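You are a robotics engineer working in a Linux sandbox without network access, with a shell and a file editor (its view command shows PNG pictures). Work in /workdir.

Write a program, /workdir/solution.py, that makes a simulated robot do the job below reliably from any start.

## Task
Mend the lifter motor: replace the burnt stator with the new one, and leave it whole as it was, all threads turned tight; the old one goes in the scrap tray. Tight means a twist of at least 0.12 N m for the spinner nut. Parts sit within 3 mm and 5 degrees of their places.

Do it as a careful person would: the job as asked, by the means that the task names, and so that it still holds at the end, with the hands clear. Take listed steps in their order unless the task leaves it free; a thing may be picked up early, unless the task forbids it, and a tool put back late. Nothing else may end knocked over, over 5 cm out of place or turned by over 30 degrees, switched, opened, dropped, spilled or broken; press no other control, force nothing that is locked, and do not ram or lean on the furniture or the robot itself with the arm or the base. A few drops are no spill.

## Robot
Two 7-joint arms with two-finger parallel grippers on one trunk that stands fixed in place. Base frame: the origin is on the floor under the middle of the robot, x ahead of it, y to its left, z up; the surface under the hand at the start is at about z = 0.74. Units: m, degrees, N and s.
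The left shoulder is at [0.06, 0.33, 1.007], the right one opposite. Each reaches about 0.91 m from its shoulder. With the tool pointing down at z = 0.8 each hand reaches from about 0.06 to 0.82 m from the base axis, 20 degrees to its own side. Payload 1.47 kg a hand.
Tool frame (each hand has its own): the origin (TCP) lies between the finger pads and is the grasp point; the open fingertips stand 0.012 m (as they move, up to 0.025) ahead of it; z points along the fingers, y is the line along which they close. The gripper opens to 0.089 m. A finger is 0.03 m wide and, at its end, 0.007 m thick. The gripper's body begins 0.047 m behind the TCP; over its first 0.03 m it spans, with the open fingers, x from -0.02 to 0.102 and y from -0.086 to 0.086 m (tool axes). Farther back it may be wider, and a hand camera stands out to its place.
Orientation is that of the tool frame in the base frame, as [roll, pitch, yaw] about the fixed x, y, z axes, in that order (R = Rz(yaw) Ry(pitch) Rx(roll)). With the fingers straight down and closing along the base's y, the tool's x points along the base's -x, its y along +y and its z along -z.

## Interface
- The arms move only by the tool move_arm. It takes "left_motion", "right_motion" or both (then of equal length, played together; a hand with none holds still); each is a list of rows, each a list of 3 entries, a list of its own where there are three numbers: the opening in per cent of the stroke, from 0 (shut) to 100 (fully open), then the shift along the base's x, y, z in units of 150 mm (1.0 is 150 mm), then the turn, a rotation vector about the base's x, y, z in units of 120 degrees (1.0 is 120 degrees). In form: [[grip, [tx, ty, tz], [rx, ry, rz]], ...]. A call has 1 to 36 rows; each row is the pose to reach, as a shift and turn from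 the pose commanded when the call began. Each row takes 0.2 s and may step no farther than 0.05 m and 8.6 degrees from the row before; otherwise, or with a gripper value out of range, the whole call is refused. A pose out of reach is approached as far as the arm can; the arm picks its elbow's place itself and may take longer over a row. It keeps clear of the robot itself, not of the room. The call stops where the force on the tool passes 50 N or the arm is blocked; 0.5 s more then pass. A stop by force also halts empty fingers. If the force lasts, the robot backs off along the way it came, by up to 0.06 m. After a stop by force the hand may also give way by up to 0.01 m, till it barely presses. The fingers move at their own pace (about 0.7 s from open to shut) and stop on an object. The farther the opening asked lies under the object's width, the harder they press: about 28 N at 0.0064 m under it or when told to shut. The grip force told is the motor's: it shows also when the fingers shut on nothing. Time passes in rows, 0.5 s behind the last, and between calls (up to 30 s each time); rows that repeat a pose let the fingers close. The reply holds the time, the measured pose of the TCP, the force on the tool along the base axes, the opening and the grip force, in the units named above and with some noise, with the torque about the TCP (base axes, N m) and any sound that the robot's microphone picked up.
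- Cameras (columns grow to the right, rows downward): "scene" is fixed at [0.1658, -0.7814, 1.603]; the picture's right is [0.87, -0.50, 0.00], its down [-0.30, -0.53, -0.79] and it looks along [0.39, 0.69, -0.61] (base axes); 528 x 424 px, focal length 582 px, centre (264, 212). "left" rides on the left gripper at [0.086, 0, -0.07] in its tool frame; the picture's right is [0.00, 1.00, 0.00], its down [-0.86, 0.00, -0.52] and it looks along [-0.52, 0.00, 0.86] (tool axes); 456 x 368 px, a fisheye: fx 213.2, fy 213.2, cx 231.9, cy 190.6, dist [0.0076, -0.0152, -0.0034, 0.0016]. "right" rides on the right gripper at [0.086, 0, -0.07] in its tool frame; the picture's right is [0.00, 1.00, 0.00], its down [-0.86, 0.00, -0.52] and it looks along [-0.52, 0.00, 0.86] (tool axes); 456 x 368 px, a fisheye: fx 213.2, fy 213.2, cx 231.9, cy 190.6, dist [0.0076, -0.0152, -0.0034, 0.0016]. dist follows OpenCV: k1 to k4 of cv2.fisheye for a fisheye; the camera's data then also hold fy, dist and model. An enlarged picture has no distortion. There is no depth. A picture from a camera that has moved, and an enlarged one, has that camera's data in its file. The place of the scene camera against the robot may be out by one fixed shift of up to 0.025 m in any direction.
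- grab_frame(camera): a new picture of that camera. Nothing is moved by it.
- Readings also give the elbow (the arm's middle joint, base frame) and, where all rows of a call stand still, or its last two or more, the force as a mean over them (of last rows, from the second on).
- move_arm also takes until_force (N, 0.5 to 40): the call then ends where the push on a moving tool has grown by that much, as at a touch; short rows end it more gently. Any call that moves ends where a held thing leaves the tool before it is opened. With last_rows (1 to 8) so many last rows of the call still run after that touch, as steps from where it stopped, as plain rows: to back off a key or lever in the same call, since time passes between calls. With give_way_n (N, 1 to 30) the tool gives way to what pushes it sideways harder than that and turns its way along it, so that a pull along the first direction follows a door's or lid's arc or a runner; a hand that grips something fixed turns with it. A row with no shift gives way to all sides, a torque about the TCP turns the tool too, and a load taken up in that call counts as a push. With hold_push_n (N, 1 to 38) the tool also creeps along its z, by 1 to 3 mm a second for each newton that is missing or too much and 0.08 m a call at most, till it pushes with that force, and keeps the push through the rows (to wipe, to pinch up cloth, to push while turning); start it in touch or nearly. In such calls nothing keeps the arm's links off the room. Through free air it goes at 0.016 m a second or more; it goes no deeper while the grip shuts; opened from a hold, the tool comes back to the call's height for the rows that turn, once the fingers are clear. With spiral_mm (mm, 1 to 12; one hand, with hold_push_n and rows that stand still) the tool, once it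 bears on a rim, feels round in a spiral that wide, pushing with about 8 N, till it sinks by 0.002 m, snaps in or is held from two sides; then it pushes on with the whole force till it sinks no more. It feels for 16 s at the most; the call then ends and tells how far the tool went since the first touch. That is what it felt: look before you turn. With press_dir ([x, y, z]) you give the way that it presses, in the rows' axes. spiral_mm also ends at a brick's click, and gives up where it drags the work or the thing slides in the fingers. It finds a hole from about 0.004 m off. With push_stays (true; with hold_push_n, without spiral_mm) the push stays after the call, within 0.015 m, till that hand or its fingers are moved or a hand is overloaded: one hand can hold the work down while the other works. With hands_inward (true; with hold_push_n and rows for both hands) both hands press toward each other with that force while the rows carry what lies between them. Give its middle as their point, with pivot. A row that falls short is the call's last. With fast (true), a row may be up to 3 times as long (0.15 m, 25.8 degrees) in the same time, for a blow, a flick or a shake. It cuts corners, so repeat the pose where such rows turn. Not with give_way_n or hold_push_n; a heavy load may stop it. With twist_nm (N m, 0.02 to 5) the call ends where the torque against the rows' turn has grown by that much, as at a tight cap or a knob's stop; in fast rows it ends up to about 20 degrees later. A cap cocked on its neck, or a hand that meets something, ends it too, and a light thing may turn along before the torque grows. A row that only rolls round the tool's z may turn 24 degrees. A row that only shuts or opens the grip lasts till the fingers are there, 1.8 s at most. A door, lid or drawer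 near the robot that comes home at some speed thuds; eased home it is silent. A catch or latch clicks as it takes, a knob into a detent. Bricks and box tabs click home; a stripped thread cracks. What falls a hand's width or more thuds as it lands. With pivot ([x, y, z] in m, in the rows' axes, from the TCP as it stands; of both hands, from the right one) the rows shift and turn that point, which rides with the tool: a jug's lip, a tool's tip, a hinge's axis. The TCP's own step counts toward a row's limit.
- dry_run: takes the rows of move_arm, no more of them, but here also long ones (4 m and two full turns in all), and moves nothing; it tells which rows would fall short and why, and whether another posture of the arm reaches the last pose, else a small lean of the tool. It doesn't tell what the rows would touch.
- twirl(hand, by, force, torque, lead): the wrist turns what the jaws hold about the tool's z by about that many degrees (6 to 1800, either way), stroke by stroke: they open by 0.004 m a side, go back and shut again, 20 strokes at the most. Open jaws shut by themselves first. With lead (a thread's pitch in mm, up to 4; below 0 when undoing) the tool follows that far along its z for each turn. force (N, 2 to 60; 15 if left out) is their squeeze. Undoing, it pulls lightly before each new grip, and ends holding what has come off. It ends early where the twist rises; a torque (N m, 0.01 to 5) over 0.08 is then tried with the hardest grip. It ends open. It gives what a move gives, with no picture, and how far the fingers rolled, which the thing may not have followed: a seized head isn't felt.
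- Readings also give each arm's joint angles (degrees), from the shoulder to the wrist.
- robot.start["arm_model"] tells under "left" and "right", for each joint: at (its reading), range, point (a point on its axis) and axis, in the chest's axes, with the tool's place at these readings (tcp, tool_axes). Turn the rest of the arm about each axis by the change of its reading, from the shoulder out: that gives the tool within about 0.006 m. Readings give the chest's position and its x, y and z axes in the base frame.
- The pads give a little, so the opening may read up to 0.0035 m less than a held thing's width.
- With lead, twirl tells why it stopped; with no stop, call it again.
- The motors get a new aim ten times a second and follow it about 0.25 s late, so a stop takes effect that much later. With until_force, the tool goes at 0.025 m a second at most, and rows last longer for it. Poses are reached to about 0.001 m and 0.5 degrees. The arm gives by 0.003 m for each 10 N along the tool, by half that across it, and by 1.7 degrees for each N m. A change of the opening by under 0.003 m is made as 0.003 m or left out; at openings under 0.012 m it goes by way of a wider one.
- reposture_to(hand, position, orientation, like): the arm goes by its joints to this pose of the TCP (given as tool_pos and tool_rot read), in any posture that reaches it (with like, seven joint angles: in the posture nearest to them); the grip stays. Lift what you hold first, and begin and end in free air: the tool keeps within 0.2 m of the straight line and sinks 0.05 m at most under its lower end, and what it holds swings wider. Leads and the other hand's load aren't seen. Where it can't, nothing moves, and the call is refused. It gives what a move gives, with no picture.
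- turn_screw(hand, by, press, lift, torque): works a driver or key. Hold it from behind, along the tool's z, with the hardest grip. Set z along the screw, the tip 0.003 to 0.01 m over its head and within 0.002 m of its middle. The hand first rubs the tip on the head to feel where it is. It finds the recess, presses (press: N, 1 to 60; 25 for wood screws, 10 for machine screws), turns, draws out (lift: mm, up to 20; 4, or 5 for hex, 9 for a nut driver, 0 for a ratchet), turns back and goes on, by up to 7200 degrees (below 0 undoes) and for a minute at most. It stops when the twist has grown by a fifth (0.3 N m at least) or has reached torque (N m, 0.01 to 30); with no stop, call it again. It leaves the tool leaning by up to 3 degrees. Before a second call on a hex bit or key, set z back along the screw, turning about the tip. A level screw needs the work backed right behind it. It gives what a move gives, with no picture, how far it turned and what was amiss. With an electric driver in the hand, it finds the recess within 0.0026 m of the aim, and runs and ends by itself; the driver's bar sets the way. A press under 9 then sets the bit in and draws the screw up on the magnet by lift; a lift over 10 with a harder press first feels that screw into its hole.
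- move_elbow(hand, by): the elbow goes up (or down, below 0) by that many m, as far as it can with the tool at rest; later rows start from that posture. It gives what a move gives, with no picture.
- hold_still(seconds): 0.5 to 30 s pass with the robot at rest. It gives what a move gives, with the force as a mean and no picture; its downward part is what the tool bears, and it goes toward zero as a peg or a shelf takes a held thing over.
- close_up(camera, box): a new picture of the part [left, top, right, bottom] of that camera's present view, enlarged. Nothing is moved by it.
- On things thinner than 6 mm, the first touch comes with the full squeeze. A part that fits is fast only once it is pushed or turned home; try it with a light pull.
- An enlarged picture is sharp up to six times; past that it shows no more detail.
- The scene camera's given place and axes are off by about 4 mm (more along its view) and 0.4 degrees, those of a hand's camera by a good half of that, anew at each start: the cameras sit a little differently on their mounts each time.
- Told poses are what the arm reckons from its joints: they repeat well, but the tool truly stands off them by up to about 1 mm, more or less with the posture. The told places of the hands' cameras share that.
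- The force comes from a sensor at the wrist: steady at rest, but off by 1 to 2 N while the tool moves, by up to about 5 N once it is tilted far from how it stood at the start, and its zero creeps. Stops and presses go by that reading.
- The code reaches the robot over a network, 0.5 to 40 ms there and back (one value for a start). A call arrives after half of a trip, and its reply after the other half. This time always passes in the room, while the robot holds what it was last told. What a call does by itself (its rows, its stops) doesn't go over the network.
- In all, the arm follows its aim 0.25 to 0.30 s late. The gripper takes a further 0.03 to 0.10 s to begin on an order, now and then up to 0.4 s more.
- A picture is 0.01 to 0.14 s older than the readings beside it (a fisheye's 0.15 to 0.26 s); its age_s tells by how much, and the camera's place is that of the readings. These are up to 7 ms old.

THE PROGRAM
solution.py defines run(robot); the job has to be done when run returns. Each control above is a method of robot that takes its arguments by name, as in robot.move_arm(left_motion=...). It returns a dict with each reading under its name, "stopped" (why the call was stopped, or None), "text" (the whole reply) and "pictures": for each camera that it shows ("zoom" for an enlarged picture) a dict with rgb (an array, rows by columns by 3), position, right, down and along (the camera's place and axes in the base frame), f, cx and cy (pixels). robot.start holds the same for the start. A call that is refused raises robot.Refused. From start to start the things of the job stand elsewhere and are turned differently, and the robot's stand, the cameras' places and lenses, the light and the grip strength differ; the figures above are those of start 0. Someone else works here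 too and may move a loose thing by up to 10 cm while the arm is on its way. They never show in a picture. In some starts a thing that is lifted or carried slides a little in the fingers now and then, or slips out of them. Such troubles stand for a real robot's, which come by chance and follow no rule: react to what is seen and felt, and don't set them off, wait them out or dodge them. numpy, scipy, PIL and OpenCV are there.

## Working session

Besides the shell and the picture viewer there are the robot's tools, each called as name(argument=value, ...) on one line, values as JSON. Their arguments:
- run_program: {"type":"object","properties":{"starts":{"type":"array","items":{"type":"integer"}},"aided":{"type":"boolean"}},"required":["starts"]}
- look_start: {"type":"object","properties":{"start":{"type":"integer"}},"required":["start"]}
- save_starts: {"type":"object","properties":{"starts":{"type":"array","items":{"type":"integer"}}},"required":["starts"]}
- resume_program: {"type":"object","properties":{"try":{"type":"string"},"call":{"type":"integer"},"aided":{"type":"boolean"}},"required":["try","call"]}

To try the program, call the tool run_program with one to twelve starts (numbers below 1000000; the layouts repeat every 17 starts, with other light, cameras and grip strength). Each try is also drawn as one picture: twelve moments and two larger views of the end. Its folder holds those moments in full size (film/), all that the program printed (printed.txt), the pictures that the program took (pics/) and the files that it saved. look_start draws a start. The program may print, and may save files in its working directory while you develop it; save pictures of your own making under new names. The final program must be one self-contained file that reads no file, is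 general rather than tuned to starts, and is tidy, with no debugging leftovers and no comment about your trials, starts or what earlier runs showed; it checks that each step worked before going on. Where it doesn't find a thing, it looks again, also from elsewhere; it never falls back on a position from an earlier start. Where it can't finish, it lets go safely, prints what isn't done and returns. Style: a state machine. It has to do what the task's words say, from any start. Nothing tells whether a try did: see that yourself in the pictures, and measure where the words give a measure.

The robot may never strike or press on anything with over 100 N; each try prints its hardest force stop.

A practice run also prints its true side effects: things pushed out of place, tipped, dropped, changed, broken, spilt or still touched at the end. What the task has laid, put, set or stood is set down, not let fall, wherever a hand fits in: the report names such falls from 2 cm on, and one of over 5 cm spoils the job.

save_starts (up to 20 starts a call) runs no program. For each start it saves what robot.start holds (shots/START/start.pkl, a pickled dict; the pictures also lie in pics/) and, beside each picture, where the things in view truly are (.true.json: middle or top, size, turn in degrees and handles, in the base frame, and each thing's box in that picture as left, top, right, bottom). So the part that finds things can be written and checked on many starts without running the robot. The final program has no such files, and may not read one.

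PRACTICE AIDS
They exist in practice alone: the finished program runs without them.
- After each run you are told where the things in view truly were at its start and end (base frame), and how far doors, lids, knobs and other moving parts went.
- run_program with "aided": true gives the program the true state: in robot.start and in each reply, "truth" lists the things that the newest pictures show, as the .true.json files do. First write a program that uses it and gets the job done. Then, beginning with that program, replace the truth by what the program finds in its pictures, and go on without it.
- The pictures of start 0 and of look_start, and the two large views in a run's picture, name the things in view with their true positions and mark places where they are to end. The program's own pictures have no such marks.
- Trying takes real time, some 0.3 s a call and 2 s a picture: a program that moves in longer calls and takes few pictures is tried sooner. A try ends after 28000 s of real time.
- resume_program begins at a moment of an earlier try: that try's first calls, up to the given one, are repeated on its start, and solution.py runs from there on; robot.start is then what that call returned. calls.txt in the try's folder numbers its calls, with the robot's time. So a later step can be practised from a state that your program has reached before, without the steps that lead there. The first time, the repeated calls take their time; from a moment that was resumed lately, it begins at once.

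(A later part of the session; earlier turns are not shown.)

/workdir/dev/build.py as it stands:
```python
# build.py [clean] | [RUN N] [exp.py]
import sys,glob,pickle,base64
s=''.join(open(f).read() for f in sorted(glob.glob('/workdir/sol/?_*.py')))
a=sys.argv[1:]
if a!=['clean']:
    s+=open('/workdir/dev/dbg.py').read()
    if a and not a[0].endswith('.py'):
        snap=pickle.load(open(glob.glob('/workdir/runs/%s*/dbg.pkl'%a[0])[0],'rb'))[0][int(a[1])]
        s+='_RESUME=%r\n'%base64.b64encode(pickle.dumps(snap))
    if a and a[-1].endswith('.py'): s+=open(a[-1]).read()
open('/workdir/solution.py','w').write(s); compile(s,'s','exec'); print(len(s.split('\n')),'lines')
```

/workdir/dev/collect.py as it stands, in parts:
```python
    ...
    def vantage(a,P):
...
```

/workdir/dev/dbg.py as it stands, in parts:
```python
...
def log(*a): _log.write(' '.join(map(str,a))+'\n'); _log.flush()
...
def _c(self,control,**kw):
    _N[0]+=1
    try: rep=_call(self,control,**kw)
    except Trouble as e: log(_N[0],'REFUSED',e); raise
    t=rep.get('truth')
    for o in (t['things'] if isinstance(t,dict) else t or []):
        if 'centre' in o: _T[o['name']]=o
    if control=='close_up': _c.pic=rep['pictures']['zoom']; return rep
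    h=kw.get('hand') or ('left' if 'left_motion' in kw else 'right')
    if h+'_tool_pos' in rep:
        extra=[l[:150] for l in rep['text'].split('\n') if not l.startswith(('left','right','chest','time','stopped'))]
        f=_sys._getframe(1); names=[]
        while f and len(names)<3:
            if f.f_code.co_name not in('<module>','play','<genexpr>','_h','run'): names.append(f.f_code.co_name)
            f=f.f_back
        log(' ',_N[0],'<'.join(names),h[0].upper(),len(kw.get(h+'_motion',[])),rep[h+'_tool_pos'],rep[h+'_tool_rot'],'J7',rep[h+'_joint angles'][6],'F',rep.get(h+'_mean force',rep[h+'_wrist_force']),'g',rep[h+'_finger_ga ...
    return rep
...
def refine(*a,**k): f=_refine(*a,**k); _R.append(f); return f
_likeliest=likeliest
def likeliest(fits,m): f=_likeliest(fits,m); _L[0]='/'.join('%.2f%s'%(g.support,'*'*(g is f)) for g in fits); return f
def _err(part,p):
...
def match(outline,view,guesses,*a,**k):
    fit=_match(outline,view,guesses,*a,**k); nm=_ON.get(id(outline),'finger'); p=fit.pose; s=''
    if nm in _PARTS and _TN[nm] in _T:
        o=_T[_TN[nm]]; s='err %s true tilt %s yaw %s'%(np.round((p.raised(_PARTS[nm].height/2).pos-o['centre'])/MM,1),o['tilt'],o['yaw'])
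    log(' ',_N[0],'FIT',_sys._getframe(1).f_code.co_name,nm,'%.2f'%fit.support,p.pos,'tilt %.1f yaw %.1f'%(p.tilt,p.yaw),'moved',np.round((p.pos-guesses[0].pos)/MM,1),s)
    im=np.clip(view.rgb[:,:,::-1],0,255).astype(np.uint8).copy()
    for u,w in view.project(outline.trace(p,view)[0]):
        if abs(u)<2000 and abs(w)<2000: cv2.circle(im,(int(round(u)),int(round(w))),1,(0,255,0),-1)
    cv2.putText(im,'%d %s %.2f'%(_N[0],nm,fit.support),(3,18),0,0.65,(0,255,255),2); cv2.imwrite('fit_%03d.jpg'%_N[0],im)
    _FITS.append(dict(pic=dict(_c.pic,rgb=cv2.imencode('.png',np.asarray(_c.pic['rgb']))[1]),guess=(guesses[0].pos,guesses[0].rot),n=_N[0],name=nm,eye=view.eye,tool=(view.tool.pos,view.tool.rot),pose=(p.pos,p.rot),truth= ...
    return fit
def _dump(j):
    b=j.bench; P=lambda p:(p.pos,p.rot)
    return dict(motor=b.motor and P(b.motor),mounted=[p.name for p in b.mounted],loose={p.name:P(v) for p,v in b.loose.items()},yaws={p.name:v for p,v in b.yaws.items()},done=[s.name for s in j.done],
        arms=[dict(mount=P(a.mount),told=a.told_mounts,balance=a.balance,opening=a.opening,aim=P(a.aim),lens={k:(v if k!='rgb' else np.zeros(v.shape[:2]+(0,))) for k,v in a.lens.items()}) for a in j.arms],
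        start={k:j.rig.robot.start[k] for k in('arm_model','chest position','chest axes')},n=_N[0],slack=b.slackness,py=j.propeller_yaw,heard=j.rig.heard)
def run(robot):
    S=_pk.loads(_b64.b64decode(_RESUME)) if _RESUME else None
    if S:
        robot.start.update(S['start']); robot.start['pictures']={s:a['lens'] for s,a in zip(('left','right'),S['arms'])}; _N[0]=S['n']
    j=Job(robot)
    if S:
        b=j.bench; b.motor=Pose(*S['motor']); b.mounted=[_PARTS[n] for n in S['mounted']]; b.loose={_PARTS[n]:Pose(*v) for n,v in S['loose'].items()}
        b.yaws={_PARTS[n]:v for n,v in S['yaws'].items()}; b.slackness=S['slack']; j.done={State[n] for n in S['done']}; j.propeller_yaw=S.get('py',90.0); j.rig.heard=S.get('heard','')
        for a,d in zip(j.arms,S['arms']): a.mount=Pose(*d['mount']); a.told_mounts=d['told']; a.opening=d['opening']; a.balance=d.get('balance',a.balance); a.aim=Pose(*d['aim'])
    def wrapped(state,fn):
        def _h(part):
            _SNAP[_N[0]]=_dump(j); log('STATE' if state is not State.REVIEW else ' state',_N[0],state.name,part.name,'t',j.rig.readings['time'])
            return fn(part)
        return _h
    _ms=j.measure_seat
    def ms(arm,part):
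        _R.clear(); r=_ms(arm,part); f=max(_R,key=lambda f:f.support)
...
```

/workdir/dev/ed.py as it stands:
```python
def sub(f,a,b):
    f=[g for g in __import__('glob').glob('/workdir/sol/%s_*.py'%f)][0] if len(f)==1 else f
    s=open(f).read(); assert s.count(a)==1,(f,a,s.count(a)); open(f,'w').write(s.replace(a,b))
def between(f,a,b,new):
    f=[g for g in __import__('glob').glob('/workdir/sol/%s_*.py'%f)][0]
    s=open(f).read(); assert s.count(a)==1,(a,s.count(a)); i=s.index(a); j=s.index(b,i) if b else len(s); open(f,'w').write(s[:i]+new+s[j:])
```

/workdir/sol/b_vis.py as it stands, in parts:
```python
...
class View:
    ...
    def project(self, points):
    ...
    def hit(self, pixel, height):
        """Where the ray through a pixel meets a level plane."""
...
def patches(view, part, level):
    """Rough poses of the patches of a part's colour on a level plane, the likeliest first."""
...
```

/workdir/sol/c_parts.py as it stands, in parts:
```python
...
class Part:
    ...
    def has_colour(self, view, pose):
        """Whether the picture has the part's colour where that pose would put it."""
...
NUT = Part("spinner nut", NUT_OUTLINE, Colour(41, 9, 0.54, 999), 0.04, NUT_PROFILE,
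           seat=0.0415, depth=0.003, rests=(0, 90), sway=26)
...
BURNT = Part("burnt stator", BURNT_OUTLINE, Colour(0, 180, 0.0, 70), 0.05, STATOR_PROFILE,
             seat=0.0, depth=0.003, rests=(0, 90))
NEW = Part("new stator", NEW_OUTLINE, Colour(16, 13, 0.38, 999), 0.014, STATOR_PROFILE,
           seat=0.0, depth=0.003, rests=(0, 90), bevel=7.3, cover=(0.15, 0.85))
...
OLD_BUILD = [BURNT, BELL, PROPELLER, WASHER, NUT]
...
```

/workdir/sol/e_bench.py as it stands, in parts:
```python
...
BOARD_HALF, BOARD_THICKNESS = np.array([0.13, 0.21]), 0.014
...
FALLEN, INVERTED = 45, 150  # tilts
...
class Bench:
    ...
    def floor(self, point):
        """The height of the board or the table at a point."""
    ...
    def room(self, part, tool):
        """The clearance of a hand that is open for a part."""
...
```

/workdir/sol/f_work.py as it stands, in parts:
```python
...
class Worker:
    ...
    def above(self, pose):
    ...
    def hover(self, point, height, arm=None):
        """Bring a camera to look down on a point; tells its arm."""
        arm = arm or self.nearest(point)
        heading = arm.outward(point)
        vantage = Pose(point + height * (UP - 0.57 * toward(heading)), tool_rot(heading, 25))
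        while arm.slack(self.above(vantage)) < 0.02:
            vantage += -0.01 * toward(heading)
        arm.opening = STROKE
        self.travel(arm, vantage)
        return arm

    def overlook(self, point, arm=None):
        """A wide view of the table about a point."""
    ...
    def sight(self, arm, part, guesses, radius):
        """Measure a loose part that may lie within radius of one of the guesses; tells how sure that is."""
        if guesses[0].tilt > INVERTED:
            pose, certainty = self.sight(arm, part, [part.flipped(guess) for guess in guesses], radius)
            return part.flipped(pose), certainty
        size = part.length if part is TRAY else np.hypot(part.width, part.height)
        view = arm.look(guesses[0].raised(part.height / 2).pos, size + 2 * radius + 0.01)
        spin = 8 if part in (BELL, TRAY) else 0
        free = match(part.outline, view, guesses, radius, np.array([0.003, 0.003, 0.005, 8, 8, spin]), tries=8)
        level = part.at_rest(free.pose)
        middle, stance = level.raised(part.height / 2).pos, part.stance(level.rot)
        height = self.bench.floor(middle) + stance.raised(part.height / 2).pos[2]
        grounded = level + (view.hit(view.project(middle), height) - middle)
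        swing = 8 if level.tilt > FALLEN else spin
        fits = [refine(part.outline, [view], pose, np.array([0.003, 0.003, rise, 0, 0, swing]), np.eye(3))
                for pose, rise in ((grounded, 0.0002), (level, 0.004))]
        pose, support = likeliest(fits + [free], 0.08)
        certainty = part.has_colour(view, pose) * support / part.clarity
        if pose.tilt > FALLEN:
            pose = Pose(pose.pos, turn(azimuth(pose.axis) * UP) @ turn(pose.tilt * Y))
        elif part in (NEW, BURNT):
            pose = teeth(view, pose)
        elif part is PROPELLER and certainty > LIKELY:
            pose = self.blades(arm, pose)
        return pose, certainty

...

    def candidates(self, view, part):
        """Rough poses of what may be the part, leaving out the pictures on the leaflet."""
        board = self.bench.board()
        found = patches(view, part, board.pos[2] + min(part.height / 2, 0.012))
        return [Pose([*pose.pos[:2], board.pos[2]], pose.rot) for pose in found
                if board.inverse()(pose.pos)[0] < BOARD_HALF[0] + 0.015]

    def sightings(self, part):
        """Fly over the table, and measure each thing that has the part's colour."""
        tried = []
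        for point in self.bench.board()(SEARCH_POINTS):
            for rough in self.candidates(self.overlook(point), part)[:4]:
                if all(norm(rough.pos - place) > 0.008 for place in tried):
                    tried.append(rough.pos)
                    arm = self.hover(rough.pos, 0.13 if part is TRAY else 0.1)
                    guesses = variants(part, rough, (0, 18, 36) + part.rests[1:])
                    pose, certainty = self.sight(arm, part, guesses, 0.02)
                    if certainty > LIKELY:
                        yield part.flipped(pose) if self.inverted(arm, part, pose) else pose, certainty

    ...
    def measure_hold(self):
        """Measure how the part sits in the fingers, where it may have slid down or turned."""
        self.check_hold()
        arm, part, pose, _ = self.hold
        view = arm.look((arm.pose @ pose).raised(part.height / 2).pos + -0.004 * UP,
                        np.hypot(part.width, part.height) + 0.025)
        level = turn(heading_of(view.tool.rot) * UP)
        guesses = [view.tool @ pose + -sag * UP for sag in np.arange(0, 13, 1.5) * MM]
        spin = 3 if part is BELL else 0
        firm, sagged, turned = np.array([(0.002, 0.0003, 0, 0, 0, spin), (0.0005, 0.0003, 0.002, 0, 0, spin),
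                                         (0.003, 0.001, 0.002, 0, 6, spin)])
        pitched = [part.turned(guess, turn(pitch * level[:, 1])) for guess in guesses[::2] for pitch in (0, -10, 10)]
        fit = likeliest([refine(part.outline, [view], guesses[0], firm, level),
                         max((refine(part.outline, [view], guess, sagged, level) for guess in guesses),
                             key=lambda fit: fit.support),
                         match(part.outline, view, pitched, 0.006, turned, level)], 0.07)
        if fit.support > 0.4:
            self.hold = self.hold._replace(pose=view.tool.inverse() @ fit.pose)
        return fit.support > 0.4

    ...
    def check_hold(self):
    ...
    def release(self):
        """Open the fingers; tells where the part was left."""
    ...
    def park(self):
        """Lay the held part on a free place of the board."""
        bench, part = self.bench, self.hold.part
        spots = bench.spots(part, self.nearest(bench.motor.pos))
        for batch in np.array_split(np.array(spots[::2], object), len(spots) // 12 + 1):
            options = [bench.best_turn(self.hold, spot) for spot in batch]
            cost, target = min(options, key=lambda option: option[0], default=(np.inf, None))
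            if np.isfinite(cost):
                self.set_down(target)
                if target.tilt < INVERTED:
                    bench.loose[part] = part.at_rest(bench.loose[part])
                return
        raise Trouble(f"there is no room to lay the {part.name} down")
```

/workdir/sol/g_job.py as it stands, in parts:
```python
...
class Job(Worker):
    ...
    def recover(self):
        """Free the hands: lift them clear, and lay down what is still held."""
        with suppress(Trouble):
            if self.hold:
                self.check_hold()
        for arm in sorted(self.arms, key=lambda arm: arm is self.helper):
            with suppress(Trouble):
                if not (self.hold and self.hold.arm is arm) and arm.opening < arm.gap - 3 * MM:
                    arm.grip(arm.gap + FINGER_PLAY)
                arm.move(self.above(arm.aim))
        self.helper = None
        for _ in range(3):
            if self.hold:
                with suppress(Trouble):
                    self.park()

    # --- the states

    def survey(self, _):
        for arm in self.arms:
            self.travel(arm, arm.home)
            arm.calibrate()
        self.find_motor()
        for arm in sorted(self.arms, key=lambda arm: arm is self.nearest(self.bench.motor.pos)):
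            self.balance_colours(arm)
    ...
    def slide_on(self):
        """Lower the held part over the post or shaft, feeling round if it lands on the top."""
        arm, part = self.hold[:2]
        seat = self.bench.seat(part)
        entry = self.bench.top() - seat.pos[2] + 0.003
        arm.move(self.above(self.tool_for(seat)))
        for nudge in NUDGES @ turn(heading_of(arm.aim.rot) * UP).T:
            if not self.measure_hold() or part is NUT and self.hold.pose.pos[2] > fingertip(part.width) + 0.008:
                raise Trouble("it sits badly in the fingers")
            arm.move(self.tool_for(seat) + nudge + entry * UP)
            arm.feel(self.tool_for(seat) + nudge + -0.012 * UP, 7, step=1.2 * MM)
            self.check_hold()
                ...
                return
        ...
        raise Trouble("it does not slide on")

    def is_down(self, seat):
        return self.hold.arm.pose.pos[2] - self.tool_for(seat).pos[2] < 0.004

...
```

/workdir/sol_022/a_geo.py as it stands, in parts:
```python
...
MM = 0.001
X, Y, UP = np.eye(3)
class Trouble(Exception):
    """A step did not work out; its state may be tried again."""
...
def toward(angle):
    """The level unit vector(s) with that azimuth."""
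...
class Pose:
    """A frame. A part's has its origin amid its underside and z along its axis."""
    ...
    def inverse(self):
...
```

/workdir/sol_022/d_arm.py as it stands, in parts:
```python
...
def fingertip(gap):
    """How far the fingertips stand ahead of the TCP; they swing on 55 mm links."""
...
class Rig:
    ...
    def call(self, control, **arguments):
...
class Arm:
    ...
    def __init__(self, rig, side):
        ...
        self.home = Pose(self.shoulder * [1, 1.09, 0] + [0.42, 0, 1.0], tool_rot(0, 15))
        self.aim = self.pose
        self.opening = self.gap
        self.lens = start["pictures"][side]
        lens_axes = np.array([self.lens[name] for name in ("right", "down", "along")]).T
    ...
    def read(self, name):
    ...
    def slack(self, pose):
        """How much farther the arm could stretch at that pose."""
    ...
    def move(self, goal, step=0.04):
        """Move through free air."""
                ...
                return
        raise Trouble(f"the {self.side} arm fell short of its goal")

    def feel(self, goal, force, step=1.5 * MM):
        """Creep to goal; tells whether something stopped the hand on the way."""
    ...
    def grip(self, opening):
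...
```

resume_program(try="025_start111", call=159, aided=true)

```text
start 111: the program ran to its end; ended at 437 s after 17 calls; force stops 0; side effects: none; picture: runs/026_start111/film.png
truly, at the start (base frame, m): new stator middle [0.689, -0.152, 0.747], turned 95.0 degrees; lifter propeller middle [0.64, 0.08, 0.808], turned -90.0 degrees; propeller washer middle [0.64, 0.08, 0.816], turned -90.0 degrees; motor bell middle [0.64, 0.08, 0.804], turned -90.0 degrees; spinner nut middle [0.64, 0.08, 0.832], turned -90.0 degrees; scrap tray top [0.728, 0.124, 0.758], turned 179.0 degrees; motor boom middle [0.64, 0.146, 0.774], turned -90.0 degrees; motor repair board middle [0.64, 0.08, 0.755], turned -90.0 degrees; scrap tray middle [0.728, 0.124, 0.766], turned 179.0 degrees; orange crew t-shirt middle [0.399, -0.5, 0.77], its own corners (two of the hem, then the upper outer ends) [[0.321, -0.479, 0.742], [0.387, -0.529, 0.745], [0.386, -0.586, 0.741], [0.343, -0.411, 0.741]], the middle of its top edge [0.497, -0.525, 0.749], 18% lying open
truly, at the end (base frame, m): new stator middle [0.689, -0.152, 0.747], turned 95.0 degrees; lifter propeller middle [0.621, -0.019, 0.759], turned 5.0 degrees; propeller washer middle [0.561, 0.201, 0.757], turned -75.0 degrees; motor bell middle [0.64, 0.081, 0.804], turned -90.0 degrees; spinner nut middle [0.56, 0.011, 0.766], turned -19.0 degrees; scrap tray top [0.728, 0.124, 0.758], turned 179.0 degrees; motor repair board middle [0.64, 0.08, 0.755], turned -90.0 degrees; motor boom middle [0.64, 0.146, 0.774], turned -90.0 degrees; scrap tray middle [0.728, 0.124, 0.766], turned 179.0 degrees; orange crew t-shirt middle [0.399, -0.5, 0.77], its own corners (two of the hem, then the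 upper outer ends) [[0.321, -0.479, 0.742], [0.387, -0.529, 0.745], [0.386, -0.586, 0.741], [0.343, -0.411, 0.741]], the middle of its top edge [0.497, -0.525, 0.749], 18% lying open; motor repair leaflet middle [0.909, 0.136, 0.873], turned -92.0 degrees
Traceback (most recent call last):
  File "solution.py", line 1726, in run
    try: _EXPERIMENT(j) if _EXPERIMENT else j.run()
         ~~~~~~~~~~~^^^
  File "solution.py", line 1745, in _EXPERIMENT
    try: j.park()
         ~~~~~~^^
  File "solution.py", line 1299, in park
    bench, part = self.bench, self.hold.part
                              ^^^^^^^^^^^^^^
AttributeError: 'NoneType' object has no attribute 'part'
```

```bash
cd /workdir && cut -c1-330 runs/026*/log.txt | grep -v -E "^(right|chest|time)|FIT"
```

```text
range [[-175.0, 175.0], [-116.0, 118.0], [-175.0, 175.0], [-3.0, 181.0], [-175.0, 175.0], [-95.0, 178.0], [-175.0, 175.0]]
start [52.0, -116.1, -60.0, 181.2, -78.6, 98.7, 46.1] [-0.073, 0.5738, 0.9019] [0.305  0.3203 0.8827]
  PLAN propeller (28.9, 'left', 'head', 268, 'lean', 0, 'off', 0, 'turn', 0.0)
  160 move<travel<reach L 18 [0.6403, 0.0802, 0.8704] [-179.8, 0.0, -91.5] J7 -35.2 F [-0.06, -0.15, -0.32] g 0.0283   
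  163 move<reach<take L 4 [0.6402, 0.0802, 0.8704] [-179.8, 0.0, -90.5] J7 -34.1 F [-0.37, -0.21, -0.21] g 0.0283   
  164 feel<reach<take L 20 [0.6404, 0.0803, 0.8297] [-179.8, 0.0, -90.5] J7 -33.4 F [-0.32, -0.25, -0.26] g 0.0283 {'until_force': 4}  
  165 grip<grasp<take L 4 [0.6404, 0.0803, 0.8296] [-179.8, 0.0, -90.5] J7 -33.4 F [-0.33, -0.26, -0.22] g 0.0179   
  166 feel<lift<take L 6 [0.6407, 0.0801, 0.8377] [-179.8, 0.0, -90.5] J7 -33.5 F [-0.4, -0.16, -0.52] g 0.0179 {'until_force': 8}  
  167 move<lift<take L 8 [0.6402, 0.0798, 0.8697] [-179.8, 0.0, -90.5] J7 -34.1 F [-0.37, -0.14, -0.48] g 0.0179   
taken [159.0, -78.7, -86.5, 76.6, -80.0, 95.9, -34.1] [0.346, 0.3838, 1.0671] [0.6402 0.0798 0.8697]
  168 move<travel<set_down L 15 [0.6203, -0.0201, 0.8694] [-179.6, 0.3, -0.1] J7 59.9 F [-0.28, -0.16, -0.43] g 0.0179   
  169 feel<lower<set_down L 20 [0.6204, -0.0197, 0.803] [-179.6, 0.3, -0.1] J7 61.4 F [-0.3, -0.21, -0.33] g 0.0179 {'until_force': 6}  
  HOLD propeller True 0.72*/0.72/0.78 shift [-0.6  0.2  0. ] turn 0.0 err [-0.3 -0.7  0.1] tt 1
  171 feel<set_down<park L 25 [0.6211, -0.0197, 0.7805] [-179.6, 0.3, -0.1] J7 61.5 F [-0.3, -0.2, 0.4] g 0.0179 {'until_force': 3} STOP stopped in row 18 (left hand): the force on the tool changed 
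  172 grip<release<set_down L 4 [0.6211, -0.0197, 0.7805] [-179.6, 0.3, -0.1] J7 61.5 F [-0.38, -0.18, -0.1] g 0.0279   
  173 move<set_down<park L 6 [0.6207, -0.0195, 0.87] [-179.6, 0.3, -0.1] J7 59.9 F [-0.37, -0.09, -0.21] g 0.0279   
stuck [175.2, -76.0, -92.3, 64.5, -76.3, 94.4, 59.9] [0.348, 0.301, 1.076] [ 0.6207 -0.0195  0.87  ]
left hand would fall short: row 1 (row 1: joint 1 at its end (1 is at the shoulder); short by 0.028 m and 0.0 degrees; another posture of the arm reaches the last pose)
every row is in reach
  174 _EXPERIMENT<_run_code<_run_module_as_main L 0 [0.6207, -0.0194, 0.8698] [-179.6, 0.3, -0.1] J7 59.6 F [-0.3, 0.0, -0.5] g 0.0279 {'by': 0.2}  
left_tool_pos: [0.6207, -0.0194, 0.8698]
left_tool_rot: [-179.6, 0.3, -0.1]
left_wrist_force: [-0.3, 0.0, -0.5]
left_wrist_torque: [0.02, -0.04, 0.01]
left_finger_gap: 0.0279
left_grasp_force: 0.0
left_joint angles: [175.2, -74.6, -94.5, 64.7, -74.2, 93.0, 59.6]
left_elbow: [0.347, 0.3012, 1.081]
left hand out of reach, approached as far as the arm can: row 1
elbow [175.2, -74.6, -94.5, 64.7, -74.2, 93.0, 59.6] [0.347, 0.3012, 1.081] [ 0.6207 -0.0194  0.8698]
PRINT Traceback (most recent call last):
  File "solution.py", line 1726, in run
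    try: _EXPERIMENT(j) if _EXPERIMENT else j.run()
         ~~~~~~~~~~~^^^
  File "solution.py", line 1745, in _EXPERIMENT
    try: j.park()
         ~~~~~~^^
  File "solution.py", line 1299, in park
    bench, part = self.bench, self.hold.part
                              ^^^^^^^^^^^^^^
AttributeError: 'NoneType' object has no attribute 'part'

END 174 436.9
```

```bash
cd /workdir && python - <<'E'
exec(open('dev/ed.py').read())
sub('d','''        self.aim = self.pose
        self.opening = self.gap
        self.lens''','''        self.posture = self.read("joint angles")
        self.cramped = False
        self.aim = self.pose
        self.opening = self.gap
        self.lens''')
sub('d','''        raise Trouble(f"the {self.side} arm fell short of its goal")
''','''        self.cramped = True
        raise Trouble(f"the {self.side} arm fell short of its goal")

    def relax(self):
        """Go home in a posture like the first one, which leaves all joints room."""
        with suppress(Trouble):
            self.move(Pose([*self.aim.pos[:2], self.home.pos[2]], self.aim.rot))
        angles = Rotation.from_matrix(self.home.rot).as_euler("xyz", degrees=True)
        self.rig.call("reposture_to", hand=self.side, position=self.home.pos.tolist(),
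                      orientation=angles.tolist(), like=list(self.posture))
        self.aim, self.cramped = self.pose, False
''')
sub('f','''        while arm.slack(self.above(vantage)) < 0.02:''','''        vantage += max(0.4 - (vantage.pos - arm.shoulder) @ toward(heading), 0.0) * toward(heading)
        while arm.slack(self.above(vantage)) < 0.02:''')
sub('f','''        free = match(part.outline, view, guesses, radius, np.array([0.003, 0.003, 0.005, 8, 8, spin]), tries=8)
''','''        spread = np.array([0.003, 0.003, 0.005, 8, 8, spin])
        free = max((match(part.outline, view, list(group), radius, spread)
                    for _, group in itertools.groupby(guesses, lambda guess: round(guess.tilt))),
                   key=lambda fit: fit.support)
''')
sub('f','''        certainty = part.has_colour(view, pose) * support / part.clarity
        if pose.tilt > FALLEN:
''','''        certainty = part.has_colour(view, pose) * support / part.clarity
        if pose.tilt > FALLEN:
            certainty *= 0.88  # a side view has few edges, so other things match it more easily
''')
between('f','    def candidates(','    def sightings(','''    def candidates(self, view, part):
        """Rough poses of what may be the part: near the board, and no picture on the leaflet."""
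        board, rise = self.bench.board(), min(part.height / 2, 0.012)
        for pose in patches(view, part, board.pos[2] + rise):
            ahead, aside, _ = board.inverse()(pose.pos) / [*BOARD_HALF, 1.0]
            if -2.3 < ahead < 1.1 and abs(aside) < 2.0:
                middle = view.hit(view.project(pose.pos), self.bench.floor(pose.pos) + rise)
                yield Pose(middle - rise * UP, pose.rot)

''')
sub('f',"for rough in self.candidates(self.overlook(point), part)[:4]:","for rough in itertools.islice(self.candidates(self.overlook(point), part), 4):")
between('f','        fit = likeliest([refine(part.outline, [view], guesses[0], firm, level),','        if fit.support > 0.4:','''        slid = max((refine(part.outline, [view], guess, sagged, level) for guess in guesses),
                   key=lambda fit: fit.support)
        fit = likeliest([refine(part.outline, [view], guesses[0], firm, level), slid], 0.07)
        fit = likeliest([fit, match(part.outline, view, pitched, 0.006, turned, level)], 0.15)
''')
sub('f','''        raise Trouble(f"there is no room to lay the {part.name} down")''','''        raise Trouble(f"there is no room to lay the {part.name} down")

    def let_down(self):
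        """The last resort: lower the held part where it is until it touches, and let it go."""
        arm = self.hold.arm
        arm.feel(Pose([*arm.aim.pos[:2], self.bench.floor(arm.aim.pos)], arm.aim.rot), 3, step=4 * MM)
        self.release()
        arm.move(self.above(arm.aim))''')
between('g','''        for _ in range(3):
            if self.hold:''','    # --- the states','''        for lay_down in (self.park, self.park, self.park, self.let_down):
            for arm in self.arms:
                with suppress(Trouble):
                    if arm.cramped:
                        arm.relax()
            with suppress(Trouble):
                if self.hold:
                    lay_down()

''')
sub('g','''            if not self.measure_hold() or part is NUT and self.hold.pose.pos[2] > fingertip(part.width) + 0.008:
                raise''','''            if not self.measure_hold() or part is NUT and not self.can_twirl():
                raise''')
sub('g','''    def is_down(self, seat):''','''    def can_twirl(self):
        """Whether the held part is straight in the fingers, and they reach down to its wall."""
        _, part, pose, _ = self.hold
        return pose.tilt > 176 and pose.pos[2] - fingertip(part.width) < part.wall.max() - 0.004

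    def is_down(self, seat):''')
sub('dev/dbg.py',"'J7',rep[h+'_joint angles'][6],","'J7',rep[h+'_joint angles'][6],'E%.2f'%rep[h+'_elbow'][2],")
sub('dev/dbg.py',"f=_likeliest(fits,m); _L[0]='/'.join","f=_likeliest(fits,m); _L[0]=(_L[0]+' ')*(m>0.1)+'/'.join")
sub('dev/dbg.py',"a.mount=Pose(*d['mount']);","a.posture=d.get('posture',[93.6,-26.3,-68.6,117.8,-25.5,74.0,-145.3]); a.mount=Pose(*d['mount']);")
sub('dev/dbg.py',"dict(mount=P(a.mount),","dict(posture=a.posture,mount=P(a.mount),")
sub('dev/dbg.py',"_FITS.append(dict(pic","if not _FITS or _FITS[-1]['n']!=_N[0] or fit.support>_FITS[-1]['sup']: cv2.imwrite('fit_%03d.jpg'%_N[0],im); _FITS[:]=[f for f in _FITS if f['n']!=_N[0]]; _FITS.append(dict(sup=fit.support,pic")
sub('dev/dbg.py',"; cv2.imwrite('fit_%03d.jpg'%_N[0],im)\n","\n")
E
grep -n "_FITS" dev/dbg.py | cut -c1-200; grep -h "STATE 0" -A4 runs/025_start10[234]/log.txt | grep "move<" | cut -c1-120
```

```text
6:_log=open('log.txt','w'); _N=[0]; _T={}; _FITS=[]; _SNAP={}
48:    if not _FITS or _FITS[-1]['n']!=_N[0] or fit.support>_FITS[-1]['sup']: cv2.imwrite('fit_%03d.jpg'%_N[0],im); _FITS[:]=[f for f in _FITS if f['n']!=_N[0]]; _FITS.append(dict(sup=fit.support,pic=
100:    _pk.dump((_SNAP,_FITS),open('dbg.pkl','wb'))
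  1 move<travel<survey L 16 [0.4277, 0.2467, 1.0509] [179.8, -7.9, -86.2] J7 -71.2 F [0.18, -0.04, -0.01] g 0.0888   
  2 move<travel<survey L 15 [0.4799, 0.3597, 0.9997] [180.0, -15.2, -0.1] J7 1.1 F [-0.3, -0.02, 0.27] g 0.0888   
  4 move<travel<survey R 16 [0.4587, -0.2619, 1.0135] [-179.9, -7.7, 86.4] J7 -68.8 F [-0.47, -0.12, -0.22] g 0.0888   
  1 move<travel<survey L 16 [0.442, 0.2981, 1.0243] [179.8, -7.7, -86.3] J7 -67.3 F [0.46, 0.01, 0.08] g 0.0889   
  2 move<travel<survey L 15 [0.4795, 0.3597, 1.0001] [-179.9, -15.0, -0.2] J7 8.9 F [0.19, -0.23, 0.08] g 0.0889   
  4 move<travel<survey R 16 [0.4343, -0.2216, 1.0285] [-180.0, -7.9, 86.5] J7 -74.7 F [0.05, 0.04, 0.0] g 0.0889   
  1 move<travel<survey L 16 [0.45, 0.2831, 1.0199] [-180.0, -7.7, -86.2] J7 -67.2 F [0.12, 0.14, -0.03] g 0.0887   
  2 move<travel<survey L 15 [0.4804, 0.3597, 1.0002] [179.9, -15.2, -0.1] J7 8.8 F [-0.07, 0.12, -0.1] g 0.0887   
  4 move<travel<survey R 16 [0.4647, -0.2428, 1.001] [179.8, -7.6, 86.5] J7 -78.8 F [0.06, -0.44, 0.11] g 0.0887   
```

```bash
cd /workdir && python - <<'E'
exec(open('dev/ed.py').read())
sub('d','self.posture = self.read("joint angles")','self.posture = [*self.read("joint angles")[:6], 0.0]')
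sub('d',"like=list(self.posture))","like=self.posture)")
sub('dev/dbg.py',"74.0,-145.3]","74.0,0.0]")
E
cat > dev/drops.py <<'E'
def _EXPERIMENT(j):
    rng=np.random.default_rng(int(abs(j.arms[0].pose.pos[0])*1e4)+_SEED)
    todo={p:(int(rng.integers(1 if p in (NEW,BURNT) else 2)),rng.random()<0.35) for p in OLD_BUILD+[NEW]}
    count=Counter(); _lift=j.lift; _travel=j.travel; armed=[False]
    def drop():
        arm,part=j.hold[:2]; log('  DROP',_N[0],part.name,'at',arm.pose.pos)
        arm.grip(part.width+0.004); arm.grip(0.0); j.check_hold()
    def lift(hold):
        _lift(hold); p=hold.part; count[p]+=1
        if count[p]-1==todo[p][0]:
            if todo[p][1] and not j.helper: armed[0]=True
            else: drop()
    def travel(arm,goal):
        if armed[0] and j.hold and j.hold.arm is arm:
            armed[0]=False; _travel(arm,Pose(arm.aim.pos+rng.random()*(goal.pos-arm.aim.pos),arm.aim.rot)); drop()
        _travel(arm,goal)
    j.lift=lift; j.travel=travel
    j.run()
_SEED=0
E
python dev/build.py dev/drops.py
```

```text
1785 lines
```

run_program(starts=[111,112,113,114,115,116], aided=true)

```text
start 111: the program ran to its end; ended at 425 s after 170 calls; force stops 0; side effects: none; picture: runs/027_start111/film.png
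truly, at the start (base frame, m): new stator middle [0.689, -0.152, 0.747], turned 95.0 degrees; lifter propeller middle [0.64, 0.08, 0.808], turned -90.0 degrees; propeller washer middle [0.64, 0.08, 0.816], turned -90.0 degrees; motor bell middle [0.64, 0.08, 0.804], turned -90.0 degrees; spinner nut middle [0.64, 0.08, 0.832], turned -90.0 degrees; scrap tray top [0.728, 0.124, 0.758], turned 179.0 degrees; motor boom middle [0.64, 0.146, 0.774], turned -90.0 degrees; motor repair board middle [0.64, 0.08, 0.755], turned -90.0 degrees; scrap tray middle [0.728, 0.124, 0.766], turned 179.0 degrees; orange crew t-shirt middle [0.399, -0.5, 0.77], its own corners (two of the hem, then the upper outer ends) [[0.321, -0.479, 0.742], [0.387, -0.529, 0.745], [0.386, -0.586, 0.741], [0.343, -0.411, 0.741]], the middle of its top edge [0.497, -0.525, 0.749], 18% lying open
truly, at the end (base frame, m): new stator middle [0.689, -0.152, 0.747], turned 95.0 degrees; lifter propeller middle [0.674, 0.008, 0.759], turned -91.0 degrees; propeller washer middle [0.561, 0.201, 0.757], turned -84.0 degrees; motor bell middle [0.591, -0.05, 0.777], turned -90.0 degrees; spinner nut middle [0.561, 0.011, 0.766], turned -37.0 degrees; burnt stator middle [0.716, 0.136, 0.765], turned -150.0 degrees; scrap tray top [0.727, 0.124, 0.758], turned 179.0 degrees; orange crew t-shirt middle [0.399, -0.5, 0.77], its own corners (two of the hem, then the upper outer ends) [[0.321, -0.479, 0.742], [0.387, -0.529, 0.745], [0.386, -0.586, 0.741], [0.343, -0.411, 0.741]], the middle of its top edge [0.497, -0.525, 0.749], 18% lying open; motor boom middle [0.64, 0.145, 0.774], turned -90.0 degrees; motor repair board middle [0.64, 0.08, 0.755], turned -90.0 degrees; scrap tray middle [0.727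, 0.124, 0.766], turned 179.0 degrees; video plug middle [0.453, 0.708, 0.746], turned 90.0 degrees
Setback while trying to lift off the propeller: the propeller slipped out of the fingers.
Setback while trying to lay the burnt stator in the scrap tray: the burnt stator slipped out of the fingers.
Setback while trying to lay the burnt stator in the scrap tray: the left arm stopped in row 8 (left hand): the held thing left the tool; the commanded pose is now the measured one.
Setback while trying to lay the burnt stator in the scrap tray: no hand has room to take the burnt stator.
Setback while trying to lay the burnt stator in the scrap tray: no hand has room to take the burnt stator.
Setback while trying to lay the burnt stator in the scrap tray: no hand has room to take the burnt stator.
Setback while trying to lay the burnt stator in the scrap tray: no hand has room to take the burnt stator.
Setback while trying to lay the burnt stator in the scrap tray: no hand has room to take the burnt stator.
Setback while trying to lay the burnt stator in the scrap tray: no hand has room to take the burnt stator.
Not done: could not lay the burnt stator in the scrap tray, nor do what follows.

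start 112: the program ran to its end; ended at 878 s after 416 calls; force stops 0; side effects: none; picture: runs/027_start112/film.png
truly, at the start (base frame, m): new stator middle [0.664, -0.051, 0.761], turned 103.0 degrees; lifter propeller middle [0.69, 0.08, 0.808], turned -90.0 degrees; propeller washer middle [0.69, 0.08, 0.816], turned -90.0 degrees; motor bell middle [0.69, 0.08, 0.804], turned -90.0 degrees; spinner nut middle [0.69, 0.08, 0.832], turned -90.0 degrees; scrap tray top [0.781, 0.115, 0.758], turned -143.0 degrees; motor boom middle [0.69, 0.146, 0.774], turned -90.0 degrees; motor repair board middle [0.69, 0.08, 0.755], turned -90.0 degrees; orange crew t-shirt middle [0.449, -0.5, 0.77], its own corners (two of the hem, then the upper outer ends) [[0.371, -0.479, 0.742], [0.437, -0.529, 0.745], [0.436, -0.586, 0.741], [0.393, -0.411, 0.741]], the middle of its top edge [0.547, -0.525, 0.749], 18% lying open
truly, at the end (base frame, m): new stator middle [0.691, 0.08, 0.785], turned 114.0 degrees; lifter propeller middle [0.65, 0.113, 0.759], turned -85.0 degrees; propeller washer middle [0.6, 0.199, 0.757], turned -84.0 degrees; motor bell middle [0.691, 0.08, 0.804], turned -85.0 degrees; spinner nut middle [0.61, 0.009, 0.766], turned -51.0 degrees; burnt stator middle [0.782, 0.114, 0.765], turned -112.0 degrees; scrap tray top [0.782, 0.115, 0.758], turned -143.0 degrees; orange crew t-shirt middle [0.449, -0.5, 0.77], its own corners (two of the hem, then the upper outer ends) [[0.371, -0.479, 0.742], [0.437, -0.529, 0.745], [0.436, -0.586, 0.741], [0.393, -0.411, 0.741]], the middle of its top edge [0.547, -0.525, 0.749], 18% lying open; motor boom middle [0.691, 0.145, 0.774], turned -90.0 degrees; motor repair board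 middle [0.691, 0.08, 0.755], turned -90.0 degrees; video plug middle [0.503, 0.708, 0.746], turned 90.0 degrees
Setback while trying to pull off the bell: the bell slipped out of the fingers.
Setback while trying to lay the burnt stator in the scrap tray: the burnt stator slipped out of the fingers.
Setback while trying to fit the new stator: the new stator slipped out of the fingers.
Setback while trying to fit the propeller: the propeller slipped out of the fingers.
Not done: could not draw the propeller into the open, nor do what follows.

start 113: the program ran to its end; ended at 1717 s after 505 calls; force stops 0; side effects: none; picture: runs/027_start113/film.png
truly, at the start (base frame, m): new stator middle [0.715, 0.163, 0.761], turned -23.0 degrees; lifter propeller middle [0.64, 0.18, 0.808], turned -90.0 degrees; propeller washer middle [0.64, 0.18, 0.816], turned -90.0 degrees; motor bell middle [0.64, 0.18, 0.804], turned -90.0 degrees; spinner nut middle [0.64, 0.18, 0.832], turned -90.0 degrees; scrap tray top [0.677, -0.037, 0.756], turned 179.0 degrees; motor boom middle [0.64, 0.246, 0.774], turned -90.0 degrees; motor repair board middle [0.64, 0.18, 0.755], turned -90.0 degrees; scrap tray middle [0.677, -0.04, 0.763], turned 179.0 degrees
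truly, at the end (base frame, m): new stator middle [0.642, 0.181, 0.785], turned 33.0 degrees; lifter propeller middle [0.606, 0.249, 0.768], turned 31.0 degrees; propeller washer middle [0.6, 0.042, 0.757], turned -105.0 degrees; motor bell middle [0.641, 0.181, 0.804], turned -145.0 degrees; spinner nut middle [0.581, 0.102, 0.766], turned 145.0 degrees; burnt stator middle [0.677, -0.047, 0.76], turned 136.0 degrees; scrap tray top [0.677, -0.043, 0.754], turned -180.0 degrees; orange crew t-shirt middle [0.398, -0.4, 0.77], its own corners (two of the hem, then the upper outer ends) [[0.321, -0.379, 0.742], [0.387, -0.429, 0.745], [0.386, -0.486, 0.741], [0.343, -0.311, 0.741]], the middle of its top edge [0.497, -0.425, 0.749], 18% lying open; motor boom middle [0.641, 0.246, 0.774], turned -90.0 degrees; motor repair board middle [0.641, 0.181, 0.755], turned -90.0 degrees; scrap tray middle [0.677, -0.045, 0.762], turned -180.0 degrees
Setback while trying to unscrew the spinner nut: the spinner nut slipped out of the fingers.
Setback while trying to unscrew the spinner nut: it does not come off its thread.
Setback while trying to pull off the bell: the bell slipped out of the fingers.
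Setback while trying to lay the burnt stator in the scrap tray: the burnt stator slipped out of the fingers.
Setback while trying to fit the new stator: the new stator slipped out of the fingers.
Setback while trying to fit the bell: the bell is no longer where it was.
Setback while trying to fit the propeller: the propeller slipped out of the fingers.
Setback while trying to fit the propeller: the propeller is no longer where it was.
Setback while trying to fit the propeller: the propeller is no longer where it was.
Setback while trying to fit the propeller: the propeller is no longer where it was.
Setback while trying to fit the propeller: the propeller is no longer where it was.
Setback while trying to fit the propeller: the propeller is no longer where it was.
Setback while trying to fit the propeller: the propeller is no longer where it was.
Setback while trying to fit the propeller: the propeller is no longer where it was.
Not done: could not fit the propeller, nor do what follows.

start 114: the program ran to its end; ended at 944 s after 380 calls; force stops 0; side effects: none; picture: runs/027_start114/film.png
truly, at the start (base frame, m): new stator middle [0.737, 0.085, 0.761], turned 35.0 degrees; lifter propeller middle [0.64, 0.13, 0.808], turned -90.0 degrees; propeller washer middle [0.64, 0.13, 0.816], turned -90.0 degrees; motor bell middle [0.64, 0.13, 0.804], turned -90.0 degrees; spinner nut middle [0.64, 0.13, 0.832], turned -90.0 degrees; scrap tray top [0.644, -0.098, 0.754], turned -176.0 degrees; scrap tray middle [0.644, -0.1, 0.761], turned -176.0 degrees; motor boom middle [0.64, 0.195, 0.774], turned -90.0 degrees; motor repair board middle [0.64, 0.13, 0.755], turned -90.0 degrees; orange crew t-shirt middle [0.398, -0.45, 0.77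], its own corners (two of the hem, then the upper outer ends) [[0.321, -0.429, 0.742], [0.387, -0.479, 0.745], [0.386, -0.536, 0.741], [0.343, -0.361, 0.741]], the middle of its top edge [0.497, -0.475, 0.749], 18% lying open
truly, at the end (base frame, m): new stator middle [0.641, 0.129, 0.785], turned 33.0 degrees; lifter propeller middle [0.64, 0.129, 0.808], turned -88.0 degrees; propeller washer middle [0.64, 0.129, 0.816], turned -143.0 degrees; motor bell middle [0.641, 0.129, 0.804], turned -91.0 degrees; spinner nut middle [0.641, 0.129, 0.832], turned 39.0 degrees; burnt stator middle [0.645, -0.104, 0.759], turned 137.0 degrees; scrap tray top [0.644, -0.101, 0.753], turned -179.0 degrees; orange crew t-shirt middle [0.398, -0.45, 0.77], its own corners (two of the hem, then the upper outer ends) [[0.321, -0.429, 0.742], [0.387, -0.479, 0.745], [0.386, -0.536, 0.741], [0.343, -0.361, 0.741]], the middle of its top edge [0.497, -0.475, 0.749], 18% lying open; motor boom middle [0.641, 0.195, 0.774], turned -90.0 degrees; motor repair board middle [0.641, 0.13, 0.755], turned -90.0 degrees; scrap tray middle [0.644, -0.103, 0.761], turned -179.0 degrees
Setback while trying to unscrew the spinner nut: the spinner nut slipped out of the fingers.
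Setback while trying to lift off the washer: the washer slipped out of the fingers.
Setback while trying to lift off the propeller: the propeller slipped out of the fingers.
Setback while trying to pull off the bell: the bell slipped out of the fingers.
Setback while trying to lay the burnt stator in the scrap tray: the burnt stator slipped out of the fingers.
Setback while trying to fit the new stator: the left arm stopped in row 4 (left hand): the held thing left the tool; the commanded pose is now the measured one.
Setback while trying to fit the new stator: the new stator slipped out of the fingers.
The motor is mended, and the burnt stator lies in the scrap tray.

start 115: the program ran to its end; ended at 853 s after 408 calls; force stops 0; side effects: none; picture: runs/027_start115/film.png
truly, at the start (base frame, m): new stator middle [0.682, -0.141, 0.755], turned 50.0 degrees; lifter propeller middle [0.69, 0.08, 0.808], turned -90.0 degrees; propeller washer middle [0.69, 0.08, 0.816], turned -90.0 degrees; motor bell middle [0.69, 0.08, 0.804], turned -90.0 degrees; spinner nut middle [0.69, 0.08, 0.832], turned -90.0 degrees; scrap tray top [0.769, -0.013, 0.758], turned 41.0 degrees; motor boom middle [0.69, 0.146, 0.774], turned -90.0 degrees
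truly, at the end (base frame, m): new stator middle [0.692, 0.08, 0.785], turned 179.0 degrees; lifter propeller middle [0.626, 0.199, 0.759], turned -88.0 degrees; propeller washer middle [0.621, -0.05, 0.757], turned -98.0 degrees; motor bell middle [0.691, 0.08, 0.804], turned -91.0 degrees; spinner nut middle [0.611, 0.01, 0.766], turned -69.0 degrees; burnt stator middle [0.77, -0.013, 0.765], turned -109.0 degrees; scrap tray top [0.77, -0.013, 0.758], turned 41.0 degrees; orange crew t-shirt middle [0.449, -0.5, 0.77], its own corners (two of the hem, then the upper outer ends) [[0.371, -0.479, 0.742], [0.437, -0.529, 0.745], [0.436, -0.586, 0.741], [0.393, -0.411, 0.741]], the middle of its top edge [0.547, -0.525, 0.749], 18% lying open; motor boom middle [0.691, 0.145, 0.774], turned -90.0 degrees; video plug middle [0.503, 0.708, 0.746], turned 90.0 degrees; motor repair board middle [0.691, 0.08, 0.755], turned -90.0 degrees
Setback while trying to lift off the washer: the washer slipped out of the fingers.
Setback while trying to pull off the bell: the bell slipped out of the fingers.
Setback while trying to lay the burnt stator in the scrap tray: the burnt stator slipped out of the fingers.
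Setback while trying to fit the new stator: the new stator slipped out of the fingers.
Not done: could not draw the propeller into the open, nor do what follows.

start 116: the program ran to its end; ended at 854 s after 445 calls; force stops 0; side effects: none; picture: runs/027_start116/film.png
truly, at the start (base frame, m): new stator middle [0.777, 0.205, 0.761], turned -26.0 degrees; lifter propeller middle [0.69, 0.18, 0.808], turned -90.0 degrees; propeller washer middle [0.69, 0.18, 0.816], turned -90.0 degrees; motor bell middle [0.69, 0.18, 0.804], turned -90.0 degrees; spinner nut middle [0.69, 0.18, 0.832], turned -90.0 degrees; scrap tray top [0.703, 0.013, 0.758], turned 84.0 degrees
truly, at the end (base frame, m): new stator middle [0.691, 0.18, 0.785], turned -29.0 degrees; lifter propeller middle [0.691, 0.18, 0.808], turned -89.0 degrees; propeller washer middle [0.691, 0.18, 0.816], turned -141.0 degrees; motor bell middle [0.691, 0.18, 0.804], turned -91.0 degrees; spinner nut middle [0.649, 0.129, 0.766], turned -4.0 degrees; burnt stator middle [0.704, 0.013, 0.765], turned -81.0 degrees; scrap tray top [0.703, 0.013, 0.758], turned 84.0 degrees; orange crew t-shirt middle [0.448, -0.4, 0.77], its own corners (two of the hem, then the upper outer ends) [[0.371, -0.379, 0.742], [0.437, -0.429, 0.745], [0.436, -0.486, 0.741], [0.393, -0.311, 0.741]], the middle of its top edge [0.547, -0.425, 0.749], 18% lying open; motor boom middle [0.691, 0.246, 0.774], turned -90.0 degrees; motor repair board middle [0.69, 0.18, 0.755], turned -90.0 degrees
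Setback while trying to lay the burnt stator in the scrap tray: the burnt stator slipped out of the fingers.
Setback while trying to fit the new stator: the new stator slipped out of the fingers.
Setback while trying to fit the bell: the bell slipped out of the fingers.
Setback while trying to fit the propeller: the propeller slipped out of the fingers.
Setback while trying to fit the washer: the washer slipped out of the fingers.
Setback while trying to fit the spinner nut: the spinner nut slipped out of the fingers.
Setback while trying to fit the spinner nut: the spinner nut is no longer where it was.
Setback while trying to fit the spinner nut: the spinner nut is no longer where it was.
Setback while trying to fit the spinner nut: the spinner nut is no longer where it was.
Setback while trying to fit the spinner nut: the spinner nut is no longer where it was.
Setback while trying to fit the spinner nut: the spinner nut is no longer where it was.
Setback while trying to fit the spinner nut: the spinner nut is no longer where it was.
Setback while trying to fit the spinner nut: the spinner nut is no longer where it was.
Not done: could not fit the spinner nut, nor do what follows.
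```

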